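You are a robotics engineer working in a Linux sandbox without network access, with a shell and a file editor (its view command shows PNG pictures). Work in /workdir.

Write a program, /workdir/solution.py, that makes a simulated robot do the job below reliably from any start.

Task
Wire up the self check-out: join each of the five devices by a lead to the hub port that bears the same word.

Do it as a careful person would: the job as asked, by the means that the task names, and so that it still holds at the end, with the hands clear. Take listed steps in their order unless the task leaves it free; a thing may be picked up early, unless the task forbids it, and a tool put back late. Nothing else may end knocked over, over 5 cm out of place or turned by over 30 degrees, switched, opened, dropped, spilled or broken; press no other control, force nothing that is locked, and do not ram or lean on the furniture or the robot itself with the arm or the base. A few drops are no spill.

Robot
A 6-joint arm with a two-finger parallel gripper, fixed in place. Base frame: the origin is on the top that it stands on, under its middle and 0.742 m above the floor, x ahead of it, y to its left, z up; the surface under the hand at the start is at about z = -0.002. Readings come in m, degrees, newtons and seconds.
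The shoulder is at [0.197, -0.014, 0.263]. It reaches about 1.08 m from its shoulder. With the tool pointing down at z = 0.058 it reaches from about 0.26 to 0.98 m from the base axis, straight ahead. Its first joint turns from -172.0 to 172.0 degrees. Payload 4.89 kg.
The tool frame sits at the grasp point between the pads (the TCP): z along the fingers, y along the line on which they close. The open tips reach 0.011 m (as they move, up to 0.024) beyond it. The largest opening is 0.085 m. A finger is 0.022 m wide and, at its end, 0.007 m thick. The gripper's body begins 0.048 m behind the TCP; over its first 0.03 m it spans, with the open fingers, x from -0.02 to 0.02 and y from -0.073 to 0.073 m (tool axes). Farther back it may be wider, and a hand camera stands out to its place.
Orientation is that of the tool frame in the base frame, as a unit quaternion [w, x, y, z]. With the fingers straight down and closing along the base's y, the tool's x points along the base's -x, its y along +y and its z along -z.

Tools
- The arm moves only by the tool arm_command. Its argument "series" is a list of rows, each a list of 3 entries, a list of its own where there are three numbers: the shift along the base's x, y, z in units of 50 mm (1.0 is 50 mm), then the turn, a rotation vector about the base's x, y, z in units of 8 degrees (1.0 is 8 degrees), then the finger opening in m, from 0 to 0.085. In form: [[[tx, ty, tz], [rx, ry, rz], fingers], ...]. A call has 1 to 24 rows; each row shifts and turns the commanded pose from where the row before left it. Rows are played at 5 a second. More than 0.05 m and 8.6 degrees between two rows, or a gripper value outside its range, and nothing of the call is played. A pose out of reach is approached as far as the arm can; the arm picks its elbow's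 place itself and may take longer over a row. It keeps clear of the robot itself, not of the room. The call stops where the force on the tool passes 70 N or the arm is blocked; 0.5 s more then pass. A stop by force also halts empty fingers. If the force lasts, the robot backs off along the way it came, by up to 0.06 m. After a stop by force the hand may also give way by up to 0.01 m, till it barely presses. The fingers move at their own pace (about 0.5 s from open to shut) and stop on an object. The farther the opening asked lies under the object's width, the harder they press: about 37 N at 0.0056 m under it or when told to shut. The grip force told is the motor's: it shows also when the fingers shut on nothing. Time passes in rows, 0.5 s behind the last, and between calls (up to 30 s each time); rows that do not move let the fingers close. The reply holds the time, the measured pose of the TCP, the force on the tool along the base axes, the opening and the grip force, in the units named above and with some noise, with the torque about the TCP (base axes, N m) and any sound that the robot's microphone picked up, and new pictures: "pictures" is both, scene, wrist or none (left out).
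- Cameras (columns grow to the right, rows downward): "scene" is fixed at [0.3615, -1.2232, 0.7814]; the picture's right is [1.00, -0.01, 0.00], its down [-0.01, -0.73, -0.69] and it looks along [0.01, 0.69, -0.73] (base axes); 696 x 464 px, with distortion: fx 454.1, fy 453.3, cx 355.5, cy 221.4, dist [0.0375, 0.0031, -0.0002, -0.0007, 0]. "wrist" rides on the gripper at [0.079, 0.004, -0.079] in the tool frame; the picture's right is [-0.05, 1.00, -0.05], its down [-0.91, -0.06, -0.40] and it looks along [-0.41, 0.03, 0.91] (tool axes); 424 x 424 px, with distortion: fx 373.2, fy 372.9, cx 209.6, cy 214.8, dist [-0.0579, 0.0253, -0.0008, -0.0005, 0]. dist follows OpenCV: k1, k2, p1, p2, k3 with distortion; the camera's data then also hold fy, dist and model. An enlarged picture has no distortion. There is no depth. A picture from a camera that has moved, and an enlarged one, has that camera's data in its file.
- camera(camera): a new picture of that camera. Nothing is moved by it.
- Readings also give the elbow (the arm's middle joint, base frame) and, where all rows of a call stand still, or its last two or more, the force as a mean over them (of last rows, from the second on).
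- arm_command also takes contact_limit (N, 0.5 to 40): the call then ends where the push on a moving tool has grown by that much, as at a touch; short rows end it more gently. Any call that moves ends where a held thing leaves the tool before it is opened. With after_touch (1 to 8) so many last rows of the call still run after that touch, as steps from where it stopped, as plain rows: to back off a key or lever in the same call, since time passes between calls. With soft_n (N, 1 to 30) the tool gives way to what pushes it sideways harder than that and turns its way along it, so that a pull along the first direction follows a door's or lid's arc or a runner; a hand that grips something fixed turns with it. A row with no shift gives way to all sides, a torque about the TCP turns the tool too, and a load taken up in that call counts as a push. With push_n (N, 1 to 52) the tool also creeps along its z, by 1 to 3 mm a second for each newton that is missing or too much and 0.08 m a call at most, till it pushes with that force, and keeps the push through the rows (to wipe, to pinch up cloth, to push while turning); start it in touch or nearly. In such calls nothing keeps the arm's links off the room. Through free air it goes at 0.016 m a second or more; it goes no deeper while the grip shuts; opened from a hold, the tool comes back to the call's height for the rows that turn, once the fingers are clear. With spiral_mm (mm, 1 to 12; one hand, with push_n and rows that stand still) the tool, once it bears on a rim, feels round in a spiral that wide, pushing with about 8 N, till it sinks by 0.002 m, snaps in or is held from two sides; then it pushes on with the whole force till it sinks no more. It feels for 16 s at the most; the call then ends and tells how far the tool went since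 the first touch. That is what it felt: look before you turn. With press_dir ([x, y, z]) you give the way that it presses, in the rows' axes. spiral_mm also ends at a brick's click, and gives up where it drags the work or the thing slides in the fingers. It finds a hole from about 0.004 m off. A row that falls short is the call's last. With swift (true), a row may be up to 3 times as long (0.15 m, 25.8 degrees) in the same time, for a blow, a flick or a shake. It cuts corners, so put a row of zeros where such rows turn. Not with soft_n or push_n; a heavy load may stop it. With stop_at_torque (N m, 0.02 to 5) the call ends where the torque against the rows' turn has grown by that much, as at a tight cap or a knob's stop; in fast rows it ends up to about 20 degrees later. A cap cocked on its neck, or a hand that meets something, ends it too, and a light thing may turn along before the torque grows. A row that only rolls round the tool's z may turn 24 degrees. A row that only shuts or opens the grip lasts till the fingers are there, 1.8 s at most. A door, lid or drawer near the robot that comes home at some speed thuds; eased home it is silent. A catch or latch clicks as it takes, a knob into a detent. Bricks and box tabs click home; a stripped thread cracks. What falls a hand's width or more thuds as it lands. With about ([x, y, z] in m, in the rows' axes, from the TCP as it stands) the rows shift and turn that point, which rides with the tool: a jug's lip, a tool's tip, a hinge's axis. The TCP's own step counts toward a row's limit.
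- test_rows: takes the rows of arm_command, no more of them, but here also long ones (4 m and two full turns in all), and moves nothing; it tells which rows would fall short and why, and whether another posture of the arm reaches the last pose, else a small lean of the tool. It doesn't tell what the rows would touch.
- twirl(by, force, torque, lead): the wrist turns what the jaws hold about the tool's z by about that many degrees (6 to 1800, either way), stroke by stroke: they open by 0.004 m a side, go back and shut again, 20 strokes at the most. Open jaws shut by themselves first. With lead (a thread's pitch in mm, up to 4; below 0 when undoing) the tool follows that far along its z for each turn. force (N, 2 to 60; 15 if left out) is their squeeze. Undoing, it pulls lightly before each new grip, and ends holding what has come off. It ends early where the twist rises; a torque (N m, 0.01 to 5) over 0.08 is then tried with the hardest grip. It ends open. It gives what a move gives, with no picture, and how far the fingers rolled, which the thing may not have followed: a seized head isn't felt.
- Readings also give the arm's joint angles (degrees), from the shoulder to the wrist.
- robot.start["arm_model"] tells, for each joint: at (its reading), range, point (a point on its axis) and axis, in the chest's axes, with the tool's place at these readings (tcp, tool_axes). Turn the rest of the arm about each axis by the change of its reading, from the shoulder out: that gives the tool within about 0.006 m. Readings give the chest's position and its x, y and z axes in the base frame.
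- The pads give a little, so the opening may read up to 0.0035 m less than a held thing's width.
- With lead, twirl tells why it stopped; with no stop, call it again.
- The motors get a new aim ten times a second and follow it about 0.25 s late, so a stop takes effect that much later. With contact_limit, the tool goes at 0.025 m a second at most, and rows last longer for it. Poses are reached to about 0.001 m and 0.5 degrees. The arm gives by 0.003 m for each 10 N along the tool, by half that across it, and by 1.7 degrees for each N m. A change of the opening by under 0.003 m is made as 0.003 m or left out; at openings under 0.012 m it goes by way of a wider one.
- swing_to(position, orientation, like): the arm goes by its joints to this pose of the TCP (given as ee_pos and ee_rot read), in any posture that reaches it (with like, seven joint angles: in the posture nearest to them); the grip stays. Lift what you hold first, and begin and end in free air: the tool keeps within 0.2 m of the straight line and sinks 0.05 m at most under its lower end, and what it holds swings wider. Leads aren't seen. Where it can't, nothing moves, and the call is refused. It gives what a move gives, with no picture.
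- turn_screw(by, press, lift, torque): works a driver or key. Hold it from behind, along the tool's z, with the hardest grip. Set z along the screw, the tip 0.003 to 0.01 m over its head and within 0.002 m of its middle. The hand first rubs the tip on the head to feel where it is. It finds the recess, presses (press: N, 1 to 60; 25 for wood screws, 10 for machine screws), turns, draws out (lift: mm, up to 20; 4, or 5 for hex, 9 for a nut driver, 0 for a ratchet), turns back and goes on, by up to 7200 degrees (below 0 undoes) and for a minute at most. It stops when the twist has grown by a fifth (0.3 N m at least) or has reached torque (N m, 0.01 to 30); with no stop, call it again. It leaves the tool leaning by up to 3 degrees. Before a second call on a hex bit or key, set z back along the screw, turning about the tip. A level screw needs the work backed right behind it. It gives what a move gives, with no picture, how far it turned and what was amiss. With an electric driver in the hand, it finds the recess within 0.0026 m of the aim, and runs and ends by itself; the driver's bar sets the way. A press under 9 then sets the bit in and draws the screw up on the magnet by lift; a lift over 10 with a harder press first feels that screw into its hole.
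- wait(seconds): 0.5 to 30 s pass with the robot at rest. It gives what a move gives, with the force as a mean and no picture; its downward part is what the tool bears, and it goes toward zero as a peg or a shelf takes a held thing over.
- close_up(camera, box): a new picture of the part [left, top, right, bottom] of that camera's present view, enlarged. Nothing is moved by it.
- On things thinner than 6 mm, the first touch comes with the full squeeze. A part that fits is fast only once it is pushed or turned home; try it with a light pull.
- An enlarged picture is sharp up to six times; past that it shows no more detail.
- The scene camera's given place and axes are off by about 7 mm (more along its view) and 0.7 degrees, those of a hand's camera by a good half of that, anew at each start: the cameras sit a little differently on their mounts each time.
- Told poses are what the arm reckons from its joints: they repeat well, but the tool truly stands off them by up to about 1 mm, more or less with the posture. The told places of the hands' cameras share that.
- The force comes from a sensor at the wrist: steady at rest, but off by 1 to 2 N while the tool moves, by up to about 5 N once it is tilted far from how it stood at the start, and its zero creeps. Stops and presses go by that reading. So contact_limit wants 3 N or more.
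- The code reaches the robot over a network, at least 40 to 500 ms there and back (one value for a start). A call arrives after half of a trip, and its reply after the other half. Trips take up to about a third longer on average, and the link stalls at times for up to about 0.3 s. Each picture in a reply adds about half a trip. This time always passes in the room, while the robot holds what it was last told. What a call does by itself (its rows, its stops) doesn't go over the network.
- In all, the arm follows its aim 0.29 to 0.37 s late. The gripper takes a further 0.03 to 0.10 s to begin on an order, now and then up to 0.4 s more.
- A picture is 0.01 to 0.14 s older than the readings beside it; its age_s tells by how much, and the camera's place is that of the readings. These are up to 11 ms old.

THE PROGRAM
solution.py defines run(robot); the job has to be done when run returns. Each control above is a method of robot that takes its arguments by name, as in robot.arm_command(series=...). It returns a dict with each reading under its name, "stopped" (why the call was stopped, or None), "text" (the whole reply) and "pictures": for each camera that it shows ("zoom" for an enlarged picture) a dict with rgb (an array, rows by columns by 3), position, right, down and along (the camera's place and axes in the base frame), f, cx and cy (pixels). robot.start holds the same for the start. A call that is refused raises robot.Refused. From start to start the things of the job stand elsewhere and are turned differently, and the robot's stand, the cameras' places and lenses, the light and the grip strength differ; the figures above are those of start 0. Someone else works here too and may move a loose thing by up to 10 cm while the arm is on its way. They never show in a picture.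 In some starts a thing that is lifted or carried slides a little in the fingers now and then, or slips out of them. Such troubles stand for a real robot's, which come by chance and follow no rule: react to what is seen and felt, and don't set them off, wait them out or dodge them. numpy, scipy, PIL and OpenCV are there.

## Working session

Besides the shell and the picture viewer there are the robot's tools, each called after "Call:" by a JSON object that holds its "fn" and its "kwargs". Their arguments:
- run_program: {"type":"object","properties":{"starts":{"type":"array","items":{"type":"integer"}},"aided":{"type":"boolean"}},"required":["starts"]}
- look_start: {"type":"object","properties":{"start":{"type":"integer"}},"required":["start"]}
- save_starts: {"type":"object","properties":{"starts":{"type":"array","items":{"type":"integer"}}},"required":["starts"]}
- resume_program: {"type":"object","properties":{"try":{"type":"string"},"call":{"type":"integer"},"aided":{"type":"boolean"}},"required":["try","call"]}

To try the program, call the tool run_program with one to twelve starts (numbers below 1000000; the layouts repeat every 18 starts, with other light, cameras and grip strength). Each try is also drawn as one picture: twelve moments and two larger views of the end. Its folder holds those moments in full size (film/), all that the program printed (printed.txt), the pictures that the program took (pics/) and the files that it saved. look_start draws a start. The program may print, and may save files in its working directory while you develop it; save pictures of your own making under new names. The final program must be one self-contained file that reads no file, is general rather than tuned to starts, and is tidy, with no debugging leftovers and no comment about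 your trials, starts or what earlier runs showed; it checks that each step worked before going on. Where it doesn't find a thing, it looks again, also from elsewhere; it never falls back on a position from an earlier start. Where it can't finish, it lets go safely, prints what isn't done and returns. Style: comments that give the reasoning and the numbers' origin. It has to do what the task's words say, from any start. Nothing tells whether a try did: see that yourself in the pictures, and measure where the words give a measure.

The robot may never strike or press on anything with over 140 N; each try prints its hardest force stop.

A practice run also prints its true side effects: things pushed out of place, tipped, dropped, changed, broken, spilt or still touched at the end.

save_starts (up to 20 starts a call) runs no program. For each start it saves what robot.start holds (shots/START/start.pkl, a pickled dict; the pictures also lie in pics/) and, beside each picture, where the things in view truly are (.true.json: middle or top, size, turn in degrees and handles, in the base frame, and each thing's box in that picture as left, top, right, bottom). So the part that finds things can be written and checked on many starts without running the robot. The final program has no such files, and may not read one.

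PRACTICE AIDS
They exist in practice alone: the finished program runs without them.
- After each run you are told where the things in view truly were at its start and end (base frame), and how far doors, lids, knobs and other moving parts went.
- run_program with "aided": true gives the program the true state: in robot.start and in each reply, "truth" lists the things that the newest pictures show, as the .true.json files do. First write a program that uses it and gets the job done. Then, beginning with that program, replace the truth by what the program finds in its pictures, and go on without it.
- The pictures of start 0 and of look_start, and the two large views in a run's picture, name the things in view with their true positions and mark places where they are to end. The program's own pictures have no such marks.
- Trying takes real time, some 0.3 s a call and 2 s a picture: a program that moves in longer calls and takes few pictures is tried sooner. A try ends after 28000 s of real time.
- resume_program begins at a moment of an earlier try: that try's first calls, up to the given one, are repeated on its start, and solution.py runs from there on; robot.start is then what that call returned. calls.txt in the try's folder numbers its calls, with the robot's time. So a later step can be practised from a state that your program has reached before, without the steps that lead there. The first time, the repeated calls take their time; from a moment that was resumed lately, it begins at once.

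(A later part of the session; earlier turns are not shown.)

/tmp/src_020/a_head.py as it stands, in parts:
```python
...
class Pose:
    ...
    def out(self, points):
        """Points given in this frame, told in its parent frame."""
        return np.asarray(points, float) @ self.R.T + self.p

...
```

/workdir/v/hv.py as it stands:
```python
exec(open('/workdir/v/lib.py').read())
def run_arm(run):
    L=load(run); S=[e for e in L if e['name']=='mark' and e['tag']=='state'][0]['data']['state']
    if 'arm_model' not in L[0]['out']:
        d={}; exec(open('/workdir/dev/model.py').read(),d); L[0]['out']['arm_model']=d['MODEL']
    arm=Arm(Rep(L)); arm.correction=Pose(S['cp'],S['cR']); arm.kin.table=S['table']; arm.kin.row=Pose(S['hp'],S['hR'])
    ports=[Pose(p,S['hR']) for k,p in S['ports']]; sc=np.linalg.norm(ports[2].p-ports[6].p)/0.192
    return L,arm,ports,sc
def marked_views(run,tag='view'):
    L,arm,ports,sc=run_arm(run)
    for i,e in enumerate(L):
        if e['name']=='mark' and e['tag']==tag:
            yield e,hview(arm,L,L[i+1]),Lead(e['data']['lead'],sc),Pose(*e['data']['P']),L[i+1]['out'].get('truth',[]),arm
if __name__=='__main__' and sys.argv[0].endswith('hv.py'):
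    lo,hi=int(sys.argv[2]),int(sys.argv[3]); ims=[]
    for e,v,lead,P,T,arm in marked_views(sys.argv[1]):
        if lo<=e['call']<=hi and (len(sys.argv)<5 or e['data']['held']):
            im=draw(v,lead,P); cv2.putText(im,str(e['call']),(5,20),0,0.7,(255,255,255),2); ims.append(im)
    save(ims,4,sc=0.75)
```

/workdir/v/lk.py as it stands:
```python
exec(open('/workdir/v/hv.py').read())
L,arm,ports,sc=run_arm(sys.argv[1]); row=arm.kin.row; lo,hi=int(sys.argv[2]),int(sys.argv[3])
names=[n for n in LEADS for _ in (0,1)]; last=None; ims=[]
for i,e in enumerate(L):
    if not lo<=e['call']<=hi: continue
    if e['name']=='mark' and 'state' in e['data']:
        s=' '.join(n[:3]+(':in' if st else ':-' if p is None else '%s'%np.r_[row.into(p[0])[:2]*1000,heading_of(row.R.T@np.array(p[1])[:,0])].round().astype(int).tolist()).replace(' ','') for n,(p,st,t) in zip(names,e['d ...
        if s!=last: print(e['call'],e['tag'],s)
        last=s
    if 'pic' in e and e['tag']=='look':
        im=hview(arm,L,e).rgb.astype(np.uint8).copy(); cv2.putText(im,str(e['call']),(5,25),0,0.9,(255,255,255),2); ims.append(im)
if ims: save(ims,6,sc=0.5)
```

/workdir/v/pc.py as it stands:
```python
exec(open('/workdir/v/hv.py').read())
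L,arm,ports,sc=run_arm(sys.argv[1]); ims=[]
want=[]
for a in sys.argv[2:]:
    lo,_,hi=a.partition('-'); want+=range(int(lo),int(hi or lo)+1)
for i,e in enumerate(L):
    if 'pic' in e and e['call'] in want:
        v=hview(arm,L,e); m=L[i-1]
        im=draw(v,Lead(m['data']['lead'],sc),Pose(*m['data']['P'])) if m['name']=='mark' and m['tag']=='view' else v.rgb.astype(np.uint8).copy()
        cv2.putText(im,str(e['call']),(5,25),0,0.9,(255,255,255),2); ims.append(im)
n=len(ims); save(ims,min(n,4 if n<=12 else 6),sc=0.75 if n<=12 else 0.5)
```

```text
..................................................................................................................................................................................................................................................................................................................................................................................................................................................................................................................................................................................................................................................................................................................................................................................................................................................................................................................................................................................................................................................................................................................................................................................................................................................................................................................................................................................................................................................................................................................................................................................................................................................................................................................................................................................................................................................................................................................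.................................................................................................................................................................................................................................................................................................................................................................................................................................................................................................................................................................................................................................................................................

start 24: the program ran to its end; ended at 743 s after 523 calls; force stops 0; side effects: none; picture: runs/021_start24/film.png
truly, at the start (base frame, m): grey lead middle [0.703, -0.462, 0.001]; grey plug middle [0.622, -0.421, 0.004], turned 99.0 degrees; grey plug middle [0.654, -0.521, 0.004], turned 91.0 degrees; black lead middle [0.683, -0.349, 0.002]; black plug middle [0.481, -0.397, 0.004], turned 145.0 degrees; black plug middle [0.812, -0.506, 0.004], turned 177.0 degrees; yellow lead middle [0.347, -0.294, 0.002]; yellow plug middle [0.536, -0.469, 0.005], turned 167.0 degrees; yellow plug middle [0.115, -0.369, 0.005], turned 166.0 degrees; blue lead middle [0.337, -0.297, 0.004]; blue plug middle [0.405, -0.411, 0.005], turned 145.0 degrees; blue plug middle [0.19, -0.373, 0.005], turned 158.0 degrees; red lead middle [0.264, -0.365, 0.001]; red plug middle [0.303, -0.436, 0.004], turned 174.0 degrees; red plug middle [0.208, -0.409, 0.004], turned 173.0 degrees
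truly, at the end (base frame, m): grey lead middle [0.605, -0.504, 0.032]; grey plug middle [0.531, -0.551, 0.038], turned 165.0 degrees; grey plug middle [0.649, -0.581, 0.038], turned 166.0 degrees; black lead middle [0.626, -0.478, 0.017]; black plug middle [0.485, -0.539, 0.037], turned 166.0 degrees; black plug middle [0.784, -0.617, 0.038], turned 166.0 degrees; yellow lead middle [0.285, -0.351, 0.01]; yellow plug middle [0.44, -0.529, 0.038], turned 166.0 degrees; yellow plug middle [0.033, -0.424, 0.038], turned 165.0 degrees; blue lead middle [0.293, -0.392, 0.015]; blue plug middle [0.395, -0.518, 0.038], turned 166.0 degrees; blue plug middle [0.147, -0.455, 0.038], turned 165.0 degrees; red lead middle [0.314, -0.437, 0.033]; red plug middle [0.35, -0.506, 0.038], turned 166.0 degrees; red plug middle [0.248, -0.479, 0.038], turned 165.0 degrees
........................................................................................................................................................................................................................................................................................................................................................................................................................................................................................................................................................................................................................................................................................................................................................................................................................................................................................................................................................................................................................................................................................................................................................................................................................................................................................................................................................................................................................................................................................................................................................................................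...........................................................................................................................................................................................................................................................................................................................................................................................................................................................................................................................................................................................................................................................................................................................................................................................................................................................................................................................................................................................................

start 25: the program ran to its end; ended at 648 s after 539 calls; force stops 0; side effects: none; picture: runs/021_start25/film.png
truly, at the start (base frame, m): grey lead middle [0.769, -0.276, -0.001]; grey plug middle [0.736, -0.358, 0.002], turned -156.0 degrees; grey plug middle [0.866, -0.304, 0.002], turned -139.0 degrees; black lead middle [0.843, -0.222, -0.001]; black plug middle [0.631, -0.34, 0.002], turned 140.0 degrees; black plug middle [1.003, -0.3, 0.002], turned 177.0 degrees; yellow lead middle [0.415, -0.153, -0.001]; yellow plug middle [0.593, -0.279, 0.003], turned 132.0 degrees; yellow plug middle [0.169, -0.285, 0.003], turned 156.0 degrees; blue lead middle [0.395, -0.233, -0.001]; blue plug middle [0.564, -0.319, 0.003], turned -144.0 degrees; blue plug middle [0.25, -0.334, 0.003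], turned 170.0 degrees; red lead middle [0.432, -0.283, -0.001]; red plug middle [0.477, -0.325, 0.002], turned -179.0 degrees; red plug middle [0.433, -0.351, 0.002], turned -137.0 degrees
truly, at the end (base frame, m): grey lead middle [0.759, -0.307, 0.033]; grey plug middle [0.705, -0.377, 0.038], turned -176.0 degrees; grey plug middle [0.82, -0.37, 0.038], turned -177.0 degrees; black lead middle [0.802, -0.26, 0.012]; black plug middle [0.655, -0.38, 0.038], turned -177.0 degrees; black plug middle [0.96, -0.361, 0.038], turned -176.0 degrees; yellow lead middle [0.378, -0.252, 0.008]; yellow plug middle [0.605, -0.385, 0.038], turned -177.0 degrees; yellow plug middle [0.186, -0.411, 0.038], turned -176.0 degrees; blue lead middle [0.427, -0.298, 0.014]; blue plug middle [0.556, -0.388, 0.038], turned -177.0 degrees; blue plug middle [0.304, -0.404, 0.038], turned -176.0 degrees; red lead middle [0.453, -0.334, 0.033]; red plug middle [0.506, -0.392, 0.038], turned -177.0 degrees; red plug middle [0.408, -0.397, 0.038], turned -177.0 degrees
.................................................................................................................................................................................................................................................................................................................................................................................................................................................................................................................................................................................................................................................................................................................................................................................................................................................................................................................................................................................................................................................................................................................................................................................................................................................................................................................................................................................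..................................................................................................................................................................................................................................................................................................................................................................................................................................................................................................................................................................................................................................................................................................................................................................................................................................................................................................................................................................................................................................................................................................................................................................................................................

start 26: the program ran to its end; ended at 1038 s after 616 calls; force stops 0; side effects: none; picture: runs/021_start26/film.png
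truly, at the start (base frame, m): grey lead middle [0.265, -0.335, -0.003]; grey plug middle [0.35, -0.366, 0.0], turned -99.0 degrees; grey plug middle [0.314, -0.285, 0.0], turned -86.0 degrees; black lead middle [0.231, -0.289, -0.003]; black plug middle [0.352, -0.433, 0.0], turned -86.0 degrees; black plug middle [0.329, -0.129, 0.0], turned -86.0 degrees; yellow lead middle [0.291, -0.736, -0.002]; yellow plug middle [0.383, -0.576, 0.001], turned -94.0 degrees; yellow plug middle [0.488, -0.932, 0.0], turned -99.0 degrees; blue lead middle [0.252, -0.686, -0.001]; blue plug middle [0.365, -0.548, 0.0], turned -81.0 degrees; blue plug middle [0.332, -0.792, 0.001], turned -68.0 degrees; red lead middle [0.373, -0.71, -0.003]; red plug middle [0.403, -0.635, 0.0], turned -57.0 degrees; red plug middle [0.443, -0.724, 0.0], turned -56.0 degrees
truly, at the end (base frame, m): grey lead middle [0.394, -0.343, 0.028]; grey plug middle [0.462, -0.398, 0.033], turned -86.0 degrees; grey plug middle [0.453, -0.276, 0.033], turned -86.0 degrees; black lead middle [0.346, -0.299, 0.009]; black plug middle [0.465, -0.444, 0.033], turned -86.0 degrees; black plug middle [0.443, -0.136, 0.033], turned -86.0 degrees; yellow lead middle [0.366, -0.728, 0.007]; yellow plug middle [0.471, -0.491, 0.033], turned -86.0 degrees; yellow plug middle [0.5, -0.909, 0.033], turned -86.0 degrees; blue lead middle [0.384, -0.668, 0.012]; blue plug middle [0.474, -0.537, 0.033], turned -86.0 degrees; blue plug middle [0.493, -0.792, 0.033], turned -86.0 degrees; red lead middle [0.424, -0.643, 0.024]; red plug middle [0.477, -0.583, 0.033], turned -85.0 degrees; red plug middle [0.484, -0.688, 0.033], turned -85.0 degrees
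................................................................................................................................................................................................................................................................................................................................................................................................................................................................................................................................................................................................................................................................................................................................................................................................................................................................................................................................................................................................................................................................................................................................................................................................................................................................................................................................................................................................................................................................................................................................................................................................................................................................................................................................................................................................................................................................................................................................................................................................................................................................................................................................................................................................................................................................................................................................................................................................................................................................................................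...................................................................................................

start 29: the program ran to its end; ended at 752 s after 590 calls; force stops 0; side effects: none; picture: runs/021_start29/film.png
truly, at the start (base frame, m): grey lead middle [0.184, -0.344, -0.001]; grey plug middle [0.265, -0.38, 0.002], turned -77.0 degrees; grey plug middle [0.228, -0.266, 0.002], turned -64.0 degrees; black lead middle [0.164, -0.276, -0.001]; black plug middle [0.297, -0.403, 0.002], turned -89.0 degrees; black plug middle [0.249, -0.202, 0.002], turned -142.0 degrees; yellow lead middle [0.149, -0.647, 0.0]; yellow plug middle [0.309, -0.517, 0.003], turned -113.0 degrees; yellow plug middle [0.236, -0.886, 0.003], turned -97.0 degrees; blue lead middle [0.188, -0.653, 0.001]; blue plug middle [0.228, -0.545, 0.003], turned -51.0 degrees; blue plug middle [0.343, -0.721, 0.003], turned -69.0 degrees; red lead middle [0.295, -0.622, -0.001]; red plug middle [0.353, -0.589, 0.003], turned -99.0 degrees; red plug middle [0.36, -0.642, 0.003], turned -71.0 degrees
truly, at the end (base frame, m): grey lead middle [0.315, -0.32, 0.033]; grey plug middle [0.382, -0.377, 0.037], turned -88.0 degrees; grey plug middle [0.379, -0.259, 0.038], turned -88.0 degrees; black lead middle [0.269, -0.278, 0.012]; black plug middle [0.384, -0.426, 0.037], turned -89.0 degrees; black plug middle [0.376, -0.119, 0.037], turned -88.0 degrees; yellow lead middle [0.26, -0.653, 0.005]; yellow plug middle [0.32, -0.512, 0.003], turned -128.0 degrees; yellow plug middle [0.397, -0.894, 0.037], turned -89.0 degrees; blue lead middle [0.297, -0.636, 0.013]; blue plug middle [0.387, -0.522, 0.037], turned -88.0 degrees; blue plug middle [0.395, -0.776, 0.037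], turned -89.0 degrees; red lead middle [0.331, -0.623, 0.033]; red plug middle [0.39, -0.57, 0.037], turned -88.0 degrees; red plug middle [0.392, -0.672, 0.037], turned -88.0 degrees
......................................................................................................................................................................................................................................................................................................................................................................................................................................................................................................................................................................................................................................................................................................................................................................................................................................................................................................................................................................................................................................................................................................................................................................................................................................................................................................................................................................................................................................................................................................................................................................................................................................................................................................................................................................................................................................................................................................................................................................................................................................................................................................................................................................................................................................................................................................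.............................................................................................................................................................................................................................................................................................

start 30: the program ran to its end; ended at 773 s after 560 calls; force stops 0; side effects: none; picture: runs/021_start30/film.png
truly, at the start (base frame, m): grey lead middle [0.201, -0.317, -0.001]; grey plug middle [0.281, -0.37, 0.001], turned -90.0 degrees; grey plug middle [0.251, -0.252, 0.001], turned -83.0 degrees; black lead middle [0.083, -0.293, -0.001]; black plug middle [0.222, -0.414, 0.001], turned -87.0 degrees; black plug middle [0.179, -0.143, 0.001], turned -83.0 degrees; yellow lead middle [0.172, -0.664, -0.001]; yellow plug middle [0.306, -0.42, 0.002], turned -60.0 degrees; yellow plug middle [0.271, -0.888, 0.002], turned -110.0 degrees; blue lead middle [0.248, -0.639, -0.001]; blue plug middle [0.352, -0.487, 0.002], turned -66.0 degrees; blue plug middle [0.335, -0.715, 0.002], turned -58.0 degrees; red lead middle [0.256, -0.632, -0.001]; red plug middle [0.326, -0.573, 0.002], turned -78.0 degrees; red plug middle [0.299, -0.702, 0.002], turned -109.0 degrees
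truly, at the end (base frame, m): grey lead middle [0.298, -0.316, 0.032]; grey plug middle [0.366, -0.373, 0.036], turned -87.0 degrees; grey plug middle [0.359, -0.254, 0.037], turned -87.0 degrees; black lead middle [0.255, -0.368, 0.015]; black plug middle [0.368, -0.422, 0.035], turned -82.0 degrees; black plug middle [0.181, -0.15, 0.001], turned 0.0 degrees; yellow lead middle [0.245, -0.685, 0.008]; yellow plug middle [0.373, -0.468, 0.037], turned -88.0 degrees; yellow plug middle [0.396, -0.888, 0.036], turned -87.0 degrees; blue lead middle [0.285, -0.648, 0.013]; blue plug middle [0.376, -0.516, 0.036], turned -87.0 degrees; blue plug middle [0.39, -0.77, 0.036], turned -87.0 degrees; red lead middle [0.322, -0.618, 0.032]; red plug middle [0.379, -0.565, 0.036], turned -87.0 degrees; red plug middle [0.384, -0.666, 0.037], turned -87.0 degrees
..........................................................................................................................................................................................................................................................................................................................................................................................................................................................................................................................................................................................................................................................................................................................................................................................................................................................................................................................................................................................................................................................................................................................................................................................................................................................................................................................................................................................................................................................................................................................................................................................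.........................................................................................................................................................................................................................................................................................................................................................................................................................................................................................................................................................................................................................................................................................................................................................................................................................................................................................................................................................................................................

start 31: the program ran to its end; ended at 647 s after 526 calls; force stops 0; side effects: none; picture: runs/021_start31/film.png
truly, at the start (base frame, m): grey lead middle [0.667, -0.387, -0.006]; grey plug middle [0.659, -0.452, -0.003], turned -129.0 degrees; grey plug middle [0.74, -0.433, -0.003], turned -162.0 degrees; black lead middle [0.714, -0.378, -0.006]; black plug middle [0.533, -0.436, -0.003], turned -176.0 degrees; black plug middle [0.853, -0.523, -0.003], turned 167.0 degrees; yellow lead middle [0.299, -0.205, -0.006]; yellow plug middle [0.529, -0.318, -0.002], turned -163.0 degrees; yellow plug middle [0.07, -0.382, -0.002], turned 160.0 degrees; blue lead middle [0.4, -0.344, -0.005]; blue plug middle [0.466, -0.475, -0.002], turned 133.0 degrees; blue plug middle [0.245, -0.391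, -0.002], turned 155.0 degrees; red lead middle [0.428, -0.411, -0.006]; red plug middle [0.375, -0.46, -0.002], turned 94.0 degrees; red plug middle [0.371, -0.402, -0.002], turned 133.0 degrees
truly, at the end (base frame, m): grey lead middle [0.656, -0.452, 0.027]; grey plug middle [0.587, -0.507, 0.032], turned 172.0 degrees; grey plug middle [0.705, -0.524, 0.033], turned 172.0 degrees; black lead middle [0.715, -0.413, 0.007]; black plug middle [0.54, -0.5, 0.032], turned 172.0 degrees; black plug middle [0.843, -0.545, 0.033], turned 172.0 degrees; yellow lead middle [0.302, -0.32, 0.004]; yellow plug middle [0.491, -0.494, 0.033], turned 172.0 degrees; yellow plug middle [0.076, -0.432, 0.033], turned 171.0 degrees; blue lead middle [0.328, -0.37, 0.009]; blue plug middle [0.444, -0.487, 0.033], turned 171.0 degrees; blue plug middle [0.193, -0.45, 0.033], turned 172.0 degrees; red lead middle [0.355, -0.414, 0.029]; red plug middle [0.396, -0.481, 0.033], turned 172.0 degrees; red plug middle [0.296, -0.465, 0.033], turned 172.0 degrees
......................................................................................................................................................................................................................................................................................................................................................................................................................................................................................................................................................................................................................................................................................................................................................................................................................................................................................................................................................................................................................................................................................................................................................................................................................................................................................................................................................................................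.............................................................................................................................................................................................................................................................................................................................................................................................................................................................................................................................................................................................................................................................................................................................................................................................................................................................................................................................................................................................................................................................................................................................................................................................................

start 32: the program ran to its end; ended at 485 s after 401 calls; force stops 0; side effects: none; picture: runs/021_start32/film.png
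truly, at the start (base frame, m): grey lead middle [0.212, -0.368, 0.001]; grey plug middle [0.287, -0.412, 0.004], turned -78.0 degrees; grey plug middle [0.264, -0.299, 0.004], turned -79.0 degrees; black lead middle [0.137, -0.401, 0.001]; black plug middle [0.296, -0.496, 0.004], turned -36.0 degrees; black plug middle [0.174, -0.23, 0.004], turned -68.0 degrees; yellow lead middle [0.112, -0.707, 0.001]; yellow plug middle [0.142, -0.568, 0.005], turned -133.0 degrees; yellow plug middle [0.332, -0.885, 0.005], turned -95.0 degrees; blue lead middle [0.217, -0.669, 0.002]; blue plug middle [0.318, -0.55, 0.005], turned -93.0 degrees; blue plug middle [0.321, -0.805, 0.005], turned -102.0 degrees; red lead middle [0.221, -0.743, 0.002]; red plug middle [0.226, -0.658, 0.005], turned -35.0 degrees; red plug middle [0.279, -0.731, 0.005], turned -22.0 degrees
truly, at the end (base frame, m): grey lead middle [0.27, -0.361, 0.033]; grey plug middle [0.337, -0.418, 0.038], turned -87.0 degrees; grey plug middle [0.329, -0.296, 0.038], turned -86.0 degrees; black lead middle [0.137, -0.401, 0.001]; black plug middle [0.296, -0.496, 0.004], turned -36.0 degrees; black plug middle [0.174, -0.23, 0.004], turned -68.0 degrees; yellow lead middle [0.112, -0.707, 0.001]; yellow plug middle [0.142, -0.568, 0.005], turned -133.0 degrees; yellow plug middle [0.332, -0.885, 0.005], turned -95.0 degrees; blue lead middle [0.217, -0.669, 0.002]; blue plug middle [0.318, -0.55, 0.005], turned -93.0 degrees; blue plug middle [0.321, -0.805, 0.005], turned -101.0 degrees; red lead middle [0.297, -0.66, 0.033]; red plug middle [0.351, -0.603, 0.038], turned -86.0 degrees; red plug middle [0.357, -0.708, 0.038], turned -87.0 degrees
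................................................................................................................................................................................................................................................................................................................................................................................................................................................................................................................................................................................................................................................................................................................................................................................................................................................................................................................................................................................................................................................................................................................................................................................................................................................................................................................................................................................................................................................................................................................................................................................................................................................................................................................................................................................................................................................................................................................................................................................................................................................................................................................................................................................................................................................................................................................................................................................................................................................................................................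...................................................................................................

start 34: the program ran to its end; ended at 617 s after 497 calls; force stops 0; side effects: none; picture: runs/021_start34/film.png
truly, at the start (base frame, m): grey lead middle [0.715, -0.233, -0.001]; grey plug middle [0.694, -0.315, 0.002], turned -152.0 degrees; grey plug middle [0.798, -0.267, 0.002], turned -149.0 degrees; black lead middle [0.731, -0.195, -0.001]; black plug middle [0.59, -0.35, 0.002], turned 178.0 degrees; black plug middle [0.935, -0.243, 0.002], turned -129.0 degrees; yellow lead middle [0.328, -0.208, -0.001]; yellow plug middle [0.574, -0.293, 0.003], turned -167.0 degrees; yellow plug middle [0.169, -0.375, 0.003], turned -137.0 degrees; blue lead middle [0.42, -0.238, -0.001]; blue plug middle [0.542, -0.33, 0.003], turned -174.0 degrees; blue plug middle [0.293, -0.355, 0.003], turned 163.0 degrees; red lead middle [0.328, -0.268, 0.001]; red plug middle [0.394, -0.265, 0.002], turned -131.0 degrees; red plug middle [0.371, -0.324, 0.002], turned -102.0 degrees
truly, at the end (base frame, m): grey lead middle [0.708, -0.313, 0.032]; grey plug middle [0.655, -0.383, 0.037], turned -175.0 degrees; grey plug middle [0.771, -0.374, 0.037], turned -176.0 degrees; black lead middle [0.756, -0.267, 0.011]; black plug middle [0.606, -0.387, 0.037], turned -176.0 degrees; black plug middle [0.911, -0.363, 0.037], turned -175.0 degrees; yellow lead middle [0.335, -0.264, 0.008]; yellow plug middle [0.557, -0.393, 0.037], turned -175.0 degrees; yellow plug middle [0.138, -0.425, 0.037], turned -175.0 degrees; blue lead middle [0.373, -0.31, 0.013]; blue plug middle [0.508, -0.397, 0.037], turned -175.0 degrees; blue plug middle [0.256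, -0.416, 0.037], turned -175.0 degrees; red lead middle [0.405, -0.345, 0.034]; red plug middle [0.459, -0.401, 0.037], turned -176.0 degrees; red plug middle [0.36, -0.408, 0.038], turned -176.0 degrees
...................................................................................................................................................................................................................................................................................................................................................................................................................................................................................................................................................................................................................................................................................................................................................................................................................................................................................................................................................................................................................................................................................................................................................................................................................................................................................................................................................................................................................................................................................................................................................................................................................................................................................................................................................................................................................................................................................................................................................................................................................................................................................................................................................................................................................................................................................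................................................................................................................................................................................................................................................................................................................

start 35: the program ran to its end; ended at 743 s after 557 calls; force stops 0; side effects: none; picture: runs/021_start35/film.png
truly, at the start (base frame, m): grey lead middle [0.718, -0.229, -0.003]; grey plug middle [0.655, -0.293, -0.003], turned 179.0 degrees; grey plug middle [0.809, -0.282, -0.004], turned -143.0 degrees; black lead middle [0.771, -0.237, -0.006]; black plug middle [0.662, -0.39, -0.004], turned -161.0 degrees; black plug middle [0.951, -0.293, -0.004], turned -161.0 degrees; yellow lead middle [0.364, -0.16, -0.006]; yellow plug middle [0.545, -0.282, -0.003], turned 160.0 degrees; yellow plug middle [0.169, -0.302, -0.003], turned -164.0 degrees; blue lead middle [0.347, -0.24, -0.006]; blue plug middle [0.506, -0.325, -0.003], turned -159.0 degrees; blue plug middle [0.221, -0.344, -0.003], turned -174.0 degrees; red lead middle [0.401, -0.226, -0.003]; red plug middle [0.456, -0.292, -0.003], turned -168.0 degrees; red plug middle [0.366, -0.275, -0.003], turned -161.0 degrees
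truly, at the end (base frame, m): grey lead middle [0.73, -0.358, 0.025]; grey plug middle [0.667, -0.42, 0.03], turned 178.0 degrees; grey plug middle [0.788, -0.423, 0.03], turned 179.0 degrees; black lead middle [0.776, -0.314, 0.005]; black plug middle [0.62, -0.418, 0.03], turned 178.0 degrees; black plug middle [0.928, -0.428, 0.03], turned 178.0 degrees; yellow lead middle [0.374, -0.268, 0.003]; yellow plug middle [0.573, -0.419, 0.03], turned 178.0 degrees; yellow plug middle [0.154, -0.406, 0.03], turned 178.0 degrees; blue lead middle [0.403, -0.317, 0.008]; blue plug middle [0.527, -0.418, 0.03], turned 178.0 degrees; blue plug middle [0.272, -0.411, 0.03], turned 179.0 degrees; red lead middle [0.429, -0.357, 0.026]; red plug middle [0.48, -0.417, 0.03], turned 179.0 degrees; red plug middle [0.375, -0.412, 0.031], turned 179.0 degrees
..................................................................................................................................................................................................................................................................................................................................................................................................................................................................................................................................................................................................................................................................................................................................................................................................................................................................................................................................................................................................................................................................................................................................................................................................................................................................................................................................................................................................................................................................................................................................................................................................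.................................................................................................................................................................................................................................................................................................................................................................................................................................................................................................................................................................................................................................................................................................................................................................................................................................................................................................................................................................................................
```

```bash
cd /workdir; cat > v/sm.py <<'E'
import sys,glob,re
for d in sorted(glob.glob('/workdir/runs/%s*'%sys.argv[1]),key=lambda d:int(d.split('start')[1])):
    T=[l.rstrip() for l in open(d+'/printed.txt') if not l.startswith('...') and l.strip()]
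    n=int(d.split('start')[1]); out=[]; seq=''; job=None; shown=False; gf=''
    for l in T:
        odd=False
        if l.startswith('=='):
            job=l; shown=False; seq+=' '+l.split()[2]+('>' if '->' in l else 'F' if 'FIX' in l else '')+('s' if ' ss ' in l else ''); fix='FIX' in l; continue
        f=lambda s:[float(x) for x in re.findall(r'-?\d+\.?\d*',s)]
        if l.startswith('  took'):
            v=f(l); gf=v[8]; odd=abs(v[2])>2 or abs(v[6]-v[7])>0.6 or abs(v[10])>1.2 or abs(v[11])>1
        elif l.startswith('  hand'):
            v=f(l); odd=abs(v[2])>0.5 or len(v)>9 and (abs(v[8])>2.5 or abs(v[10])>2 or abs(v[12]-90)>3)
        elif l.startswith('  push'):
            odd='*' not in l and not fix; fix=False
        elif l.startswith('  gap'):
            v=f(l); odd=('None' in l)!=(len(v)>4 and abs(v[-3])>10) or 'None' not in l and (abs(v[1])>1.3 or len(v)>4 and (abs(v[-2])>2 or abs(v[-1]-90)>3))
        else: odd=True
        if odd:
            if job and not shown and not l.startswith(('  gap','All','Not done')): out.append(job); shown=True
            out.append(l)
    print('###',n,'L%d'%(n%18),'gf',gf,seq)
    for l in out[:int(sys.argv[2]) if len(sys.argv)>2 else 30]: print(re.sub(' +',' ',l)[:170].replace('All five leads are plugged in at both ends.','OK'))
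E
python3 v/sm.py 021
```

```text
### 19 L1 gf 33.8  1 6 5 8 7 3 2 0 4 9> 9
== [277] 8 blue (25, 0) o4 post 1 at [-55. 58. 12.]
 hand [ 0. -0. 0. -0. -0. 0.] q 0.33 w 15.5 T [ 0.7 -0.5 -1.2] y-0 t94
 gap 7 -2.7 T [ 0. -0.3 1. ] y-0 t89
 gap 6 -1.4 T [ 0.3 -0. -0.3] y-0 t90
OK
### 20 L2 gf 35.9  2 1 6 7 5 8 3 0 4 9> 9
OK
### 23 L5 gf 25.7  1 6 7 5 3 2 4 8 0> 0 9> 9
== [421] 0 black (0, 0, 8, 0) o6 post 1 at [-15. 9. -13.] -> [-40. -11. 25.]
 took [ 0.2 -0. 0.1 -0.1 -0. -0. ] w 17.6/17.0 gf 25.4 moved [-0.1 0.6 0. 1. ]
OK
### 24 L6 gf 45.2  9F 2 1 6 5 3 0 8 7 4s
 gap 8 -1.4 T [ 0.5 -1. 0.1] y-1 t90
 gap 6 -1.7 T [ 0.2 -0.7 -0.1] y0 t90
OK
### 25 L7 gf 30.2  2 1 6 7 8 3 4 5 9 0
== [231] 7 red (25, 0) o3 post 1 at [-18. 13. 5.]
 took [ 0. -0.6 0.6 -0.3 0.2 -0.1] w 12.0/11.8 gf 30.2 moved [-0.3 -0.7 3. -1.2]
 hand [ 0. -0. 0. -0. 0. -0.] q 0.00 w 12.0 T [ 0.2 0.9 -2.2] y-1 t90
 push -14.0:4 -14.0:6 -13.9:14 | yz [ 0.1 -0.5]
 push -14.3:2 -14.4:6 -14.4:9 -14.3:15 | yz [ 0.5 -0.5]
== [328] 3 black (25, 0) o3 post 1 at [-45. -32. -44.]
 push -8.7:6 -8.6:9 | yz [-0.7 0. ]
 gap 6 -1.8 T [ 0.4 0.4 -0.2] y-1 t90
 gap 3 -1.4 T [-0.1 0.3 -0.1] y-1 t91
OK
### 26 L8 gf 38.2  9> 9> 9F 2 1 6 7 8 3 0 5 4>s 4
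== [546] 4 yellow (-5, 26, 0, 0) o3 post 1 ss (-0.03, 0.012) at [-12. -82. -7.] -> [-40. -2. 25.]
 took [-0.2 -0.4 -0.6 -0.1 -0.2 -0.2] w 7.2/14.9 gf 38.6 moved [ 0. -0.4 0. -0.2]
OK
### 29 L11 gf 28.4  1 6 7 5 8 9 2 3 0> 0
== [118] 1 grey (15, 0) o3 post 1 at [-152. 3. 24.]
 hand [-0. -0.4 1.9 -0. -5.4 0.2] q 0.91 w 17.3 T [ 0.2 -0.1 -1.3] y1 t90
 push -8.1:4 -8.1:9 | yz [-0.3 -0.2]
 hand [ 0.2 0.1 0.5 -0. -1.1 -0. ] q 0.91 w 17.3 T [ 0.1 0. -1. ] y0 t85
 push -8.0:4 -7.9:7 -7.9:12 | yz [ 0.4 -0.4]
 hand [-0. 0.2 0. -0. -0. 0. ] q 0.87 w 17.3 T [-0.6 0.1 -1.6] y1 t84
 gap 6 -1.5 T [ 1.2 -0.3 -0.7] y1 t90
 gap 8 -1.7 T [ 1.2 -0.9 -1. ] y-0 t90
 gap 8 -1.6 T [ 1.2 -0.9 -1. ] y-0 t90
 gap 6 -1.7 T [ 1.2 -0.3 -0.7] y1 t90
Not done: the yellow lead at the hub.
### 30 L12 gf 30.6  2 1 6 7 5 8 3 9 4s
 gap 8 -1.4 T [-0.7 -0.3 -0.8] y-0 t91
 gap 5 -1.5 T [-0.4 0.1 -0.8] y-0 t91
 gap 3 0.8 T [-1.4 -1.6 -1.7] y5 t94
 gap 3 -0.7 T [-1.4 -1.6 -1.7] y5 t94
 gap 5 -1.4 T [-0.4 0.1 -0.8] y-0 t91
 gap 3 -0.4 T [-1.4 -1.6 -1.7] y5 t94
Not done: the black lead at its device.
### 31 L13 gf 29.4  2 1 7 5 6 8 3 0 4 9> 9
== [447] 9 yellow (0, 0, -8, 0) o6 post 1 at [-48. -16. -10.] -> [-40. 24. 25.]
 took [-0. -0. -0.5 0.2 -0.3 0. ] w 16.4/15.5 gf 29.5 moved [ 0.1 0. 0. -0.3]
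 gap 6 -1.5 T [ 0.8 -0.2 0.2] y1 t89
 gap 3 -1.4 T [ 0.9 0.3 -0.8] y1 t90
OK
### 32 L14 gf 37.8  2 1 6 7
== [284] 7 red (25, 0) o3 post 1 at [-58. 1. -18.]
Traceback (most recent call last):
 File "solution.py", line 1681, in run
 try: _run(robot)
 ~~~~^^^^^^^
 File "solution.py", line 1588, in run
 wiring.finish()
 ~~~~~~~~~~~~~^^
 File "solution.py", line 1558, in finish
 if not self.step(patient):
 ~~~~~~~~~^^^^^^^^^
 File "solution.py", line 1619, in g
 if before: before(*a,**k)
 ~~~~~~^^^^^^^^
 File "solution.py", line 1642, in _b
 if CUR['steps']>STEPS or RB[0].n>CALLS: raise RuntimeError('CUT')
 ^^^^^^^^^^^^^^^^^^^^^^^^^
RuntimeError: CUT
### 34 L16 gf 26.4  2 1 6 7 5 8 3 0 4 9
OK
### 35 L17 gf 24.4  1 6 7 5 8 3 2 0 4 9> 9
== [385] 0 black (40, 0) o3 post 1 at [-137. 24. 21.]
 push -7.8:2 -7.7:6 -7.5:7 -7.5:12(-6,3) | yz [0.6 0.5]
 gap 8 -1.4 T [ 0.5 0.4 -0.4] y1 t90
OK
```

```bash
cd /workdir && export OMP_NUM_THREADS=1 OPENBLAS_NUM_THREADS=1; python3 v/lk.py 021_start30 130 480 | cut -c1-250 | awk '{print $1,$2,$9,$10,$11}' | uniq -f2; python3 v/lk.py 021_start29 100 520 | awk '{print $1,$2,$7,$11,$12}' | uniq -f2;  python3 v/lk.py 021_start32 100 345 | awk '{print $1,$2,$7,$8,$9,$10,$11,$12}' | uniq -f2; python3 v/pc.py 021_start32 321-336
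```

```text
135 state bla:- bla:- yel:-
142 look bla[-147,59,0] bla:- yel[-66,54,26]
147 look bla[-147,59,0] bla:- yel[-66,53,26]
150 look bla[-147,59,0] bla[-175,333,5] yel[-66,53,26]
184 state bla[-147,59,1] bla[-175,333,5] yel[-67,54,26]
327 state bla[-146,58,0] bla[-175,333,5] yel[-66,53,27]
397 state bla:in bla[-175,333,5] yel[-67,54,26]
469 state bla:in bla[-175,333,5] yel:in
472 look bla:in bla[-186,339,86] yel:in
475 state bla:in bla[-187,340,86] yel:in
104 look blu[-162,-62,38] yel[-79,-49,-24] yel:-
112 look blu[-163,-62,37] yel[-79,-49,-24] yel:-
115 look blu[-163,-62,37] yel[-79,-49,-24] yel[-161,-414,-9]
212 state blu[-163,-63,38] yel[-81,-49,-25] yel[-161,-414,-9]
215 state blu[-163,-62,38] yel[-81,-49,-25] yel[-161,-414,-9]
290 state blu:in yel[-79,-49,-24] yel[-161,-414,-9]
365 state blu:in yel[-79,-49,-24] yel:in
370 state blu:in yel[-70,-48,-39] yel:in
401 state blu:in yel[-71,-48,-39] yel:in
436 state blu:in yel:- yel:in
439 look blu:in yel[-70,-47,-39] yel:in
443 state blu:in yel:- yel:in
446 look blu:in yel[-10,-339,126] yel:in
104 look blu[-29,-40,-7] blu:- bla[-51,29,50] bla[-152,295,18] yel:- yel:-
110 look blu[-29,-39,-6] blu:- bla[-50,29,51] bla[-152,295,18] yel:- yel:-
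114 look blu[-29,-39,-6] blu[-43,-296,-15] bla[-50,29,51] bla[-152,295,18] yel:- yel:-
119 look blu[-29,-40,-7] blu[-43,-296,-15] bla[-50,29,49] bla[-152,295,18] yel[-210,-55,-46] yel:-
121 look blu[-29,-40,-7] blu[-42,-296,-15] bla[-50,29,49] bla[-152,295,18] yel[-210,-55,-46] yel:-
163 look blu[-29,-40,-7] blu[-42,-297,-16] bla[-50,29,49] bla[-152,295,18] yel[-210,-55,-46] yel[-35,-376,-8]
166 state blu[-29,-40,-7] blu[-42,-296,-15] bla[-50,29,49] bla[-152,295,18] yel[-210,-55,-46] yel:-
173 look blu[-29,-40,-7] blu[-43,-296,-15] bla[-50,29,49] bla[-152,295,18] yel[-210,-55,-46] yel:-
206 state blu[-29,-40,-7] blu[-43,-296,-15] bla[-50,28,50] bla[-152,295,18] yel[-210,-55,-46] yel:-
237 state blu[-29,-40,-7] blu[-43,-296,-15] bla[-50,28,50] bla[-152,295,19] yel[-210,-55,-46] yel:-
273 state blu[-29,-39,-7] blu[-43,-296,-15] bla[-50,28,50] bla[-152,295,19] yel[-210,-55,-46] yel:-
278 state blu[-29,-39,-7] blu[-42,-298,-17] bla[-50,28,50] bla[-152,295,19] yel[-210,-55,-46] yel[-35,-375,-8]
280 state blu[-29,-39,-7] blu[-42,-296,-15] bla[-50,28,50] bla[-152,295,19] yel[-210,-55,-46] yel:-
331 state blu[-29,-39,-7] blu[-42,-296,-15] bla[-50,28,50] bla[-152,295,19] yel[-210,-55,-46] yel[-35,-375,-8]
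333 state blu[-29,-39,-7] blu[-42,-296,-15] bla[-50,28,50] bla[-152,295,19] yel[-210,-55,-46] yel:-
338 state blu[-29,-39,-7] blu[-42,-296,-15] bla[-50,28,50] bla[-152,295,19] yel[-210,-55,-46] yel[-35,-375,-8]
340 state blu[-29,-39,-7] blu[-42,-296,-15] bla[-50,28,50] bla[-152,295,19] yel[-210,-55,-46] yel:-
345 state blu[-29,-39,-7] blu[-42,-296,-15] bla[-50,28,50] bla[-152,295,19] yel[-210,-55,-46] yel[-35,-375,-8]
```

View /workdir/v/a.png

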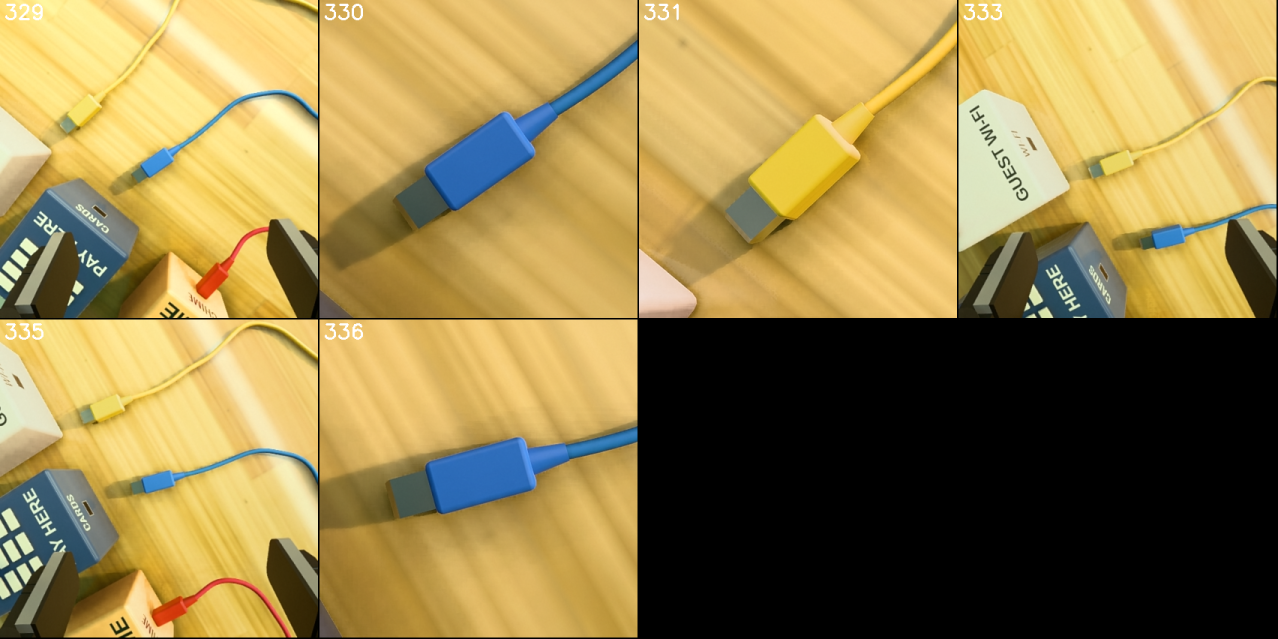

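```bash
cd /workdir && export OMP_NUM_THREADS=1 OPENBLAS_NUM_THREADS=1; python3 v/pc.py 021_start29 434-446; cp v/a.png v/b.png; python3 v/pc.py 021_start30 357-366 397-399 432-440 470-475; python3 - <<'E'
import cv2,numpy as np
a,b=cv2.imread('/workdir/v/a.png'),cv2.imread('/workdir/v/b.png')
w=max(a.shape[1],b.shape[1]); P=lambda i:np.pad(i,((0,0),(0,w-i.shape[1]),(0,0)))
cv2.imwrite('/workdir/v/a.png',cv2.resize(np.vstack([P(b),P(a)]),None,fx=0.8,fy=0.8,interpolation=cv2.INTER_AREA))
E
grep -A4 "3 black\|4 yellow" runs/021_start30/printed.txt | cut -c1-200
```

```text
== [369] 3 black (25, 0) o3 post 1  at [-146.   15.   -0.] 
  took [ 0.2  0.4  0.3 -0.1 -0.2  0.2] w 17.2/17.4 gf 31.1 moved [-0.   0.1  0.   0.3]
  hand [ 0.  -0.1  0.  -0.  -0.   0. ] q 0.68 w 17.2 T [-0.5 -0.3 -0.8] y-0 t90
  push  -8.3:1 -7.2:2 -6.1:5 -5.9:7 -4.8:9 -4.0:12 -2.0:10 -0.3:9* 0.3:13 | yz [0.1 0.3]
== [400] 9 yellow (30, 0) o3 post 1  at [-125.    2.  -23.] 
--
== [436] 4 yellow (25, 0) o3 post 1 ss (0, 0.012) at [-66.  58.  27.] 
  took [ 0.2 -0.  -0.8 -0.3  0.   0. ] w 15.1/15.4 gf 30.6 moved [-0.  -0.1  0.   0.1]
  hand [-0.   0.1 -0.  -0.  -0.   0. ] q 0.34 w 15.1 T [-1.4 -0.1 -0.9] y-0 t90
  push  -10.3:2 -9.6:4 -8.2:7 -6.7:6 -6.1:8 -5.1:11 -4.9:13 -4.4:15 -1.9:12 0.3:11* 0.2:17 | yz [0.1 0.5]
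  gap 9 -0.1 T [-0.3 -0.3 -0.8] y-0 t90
```

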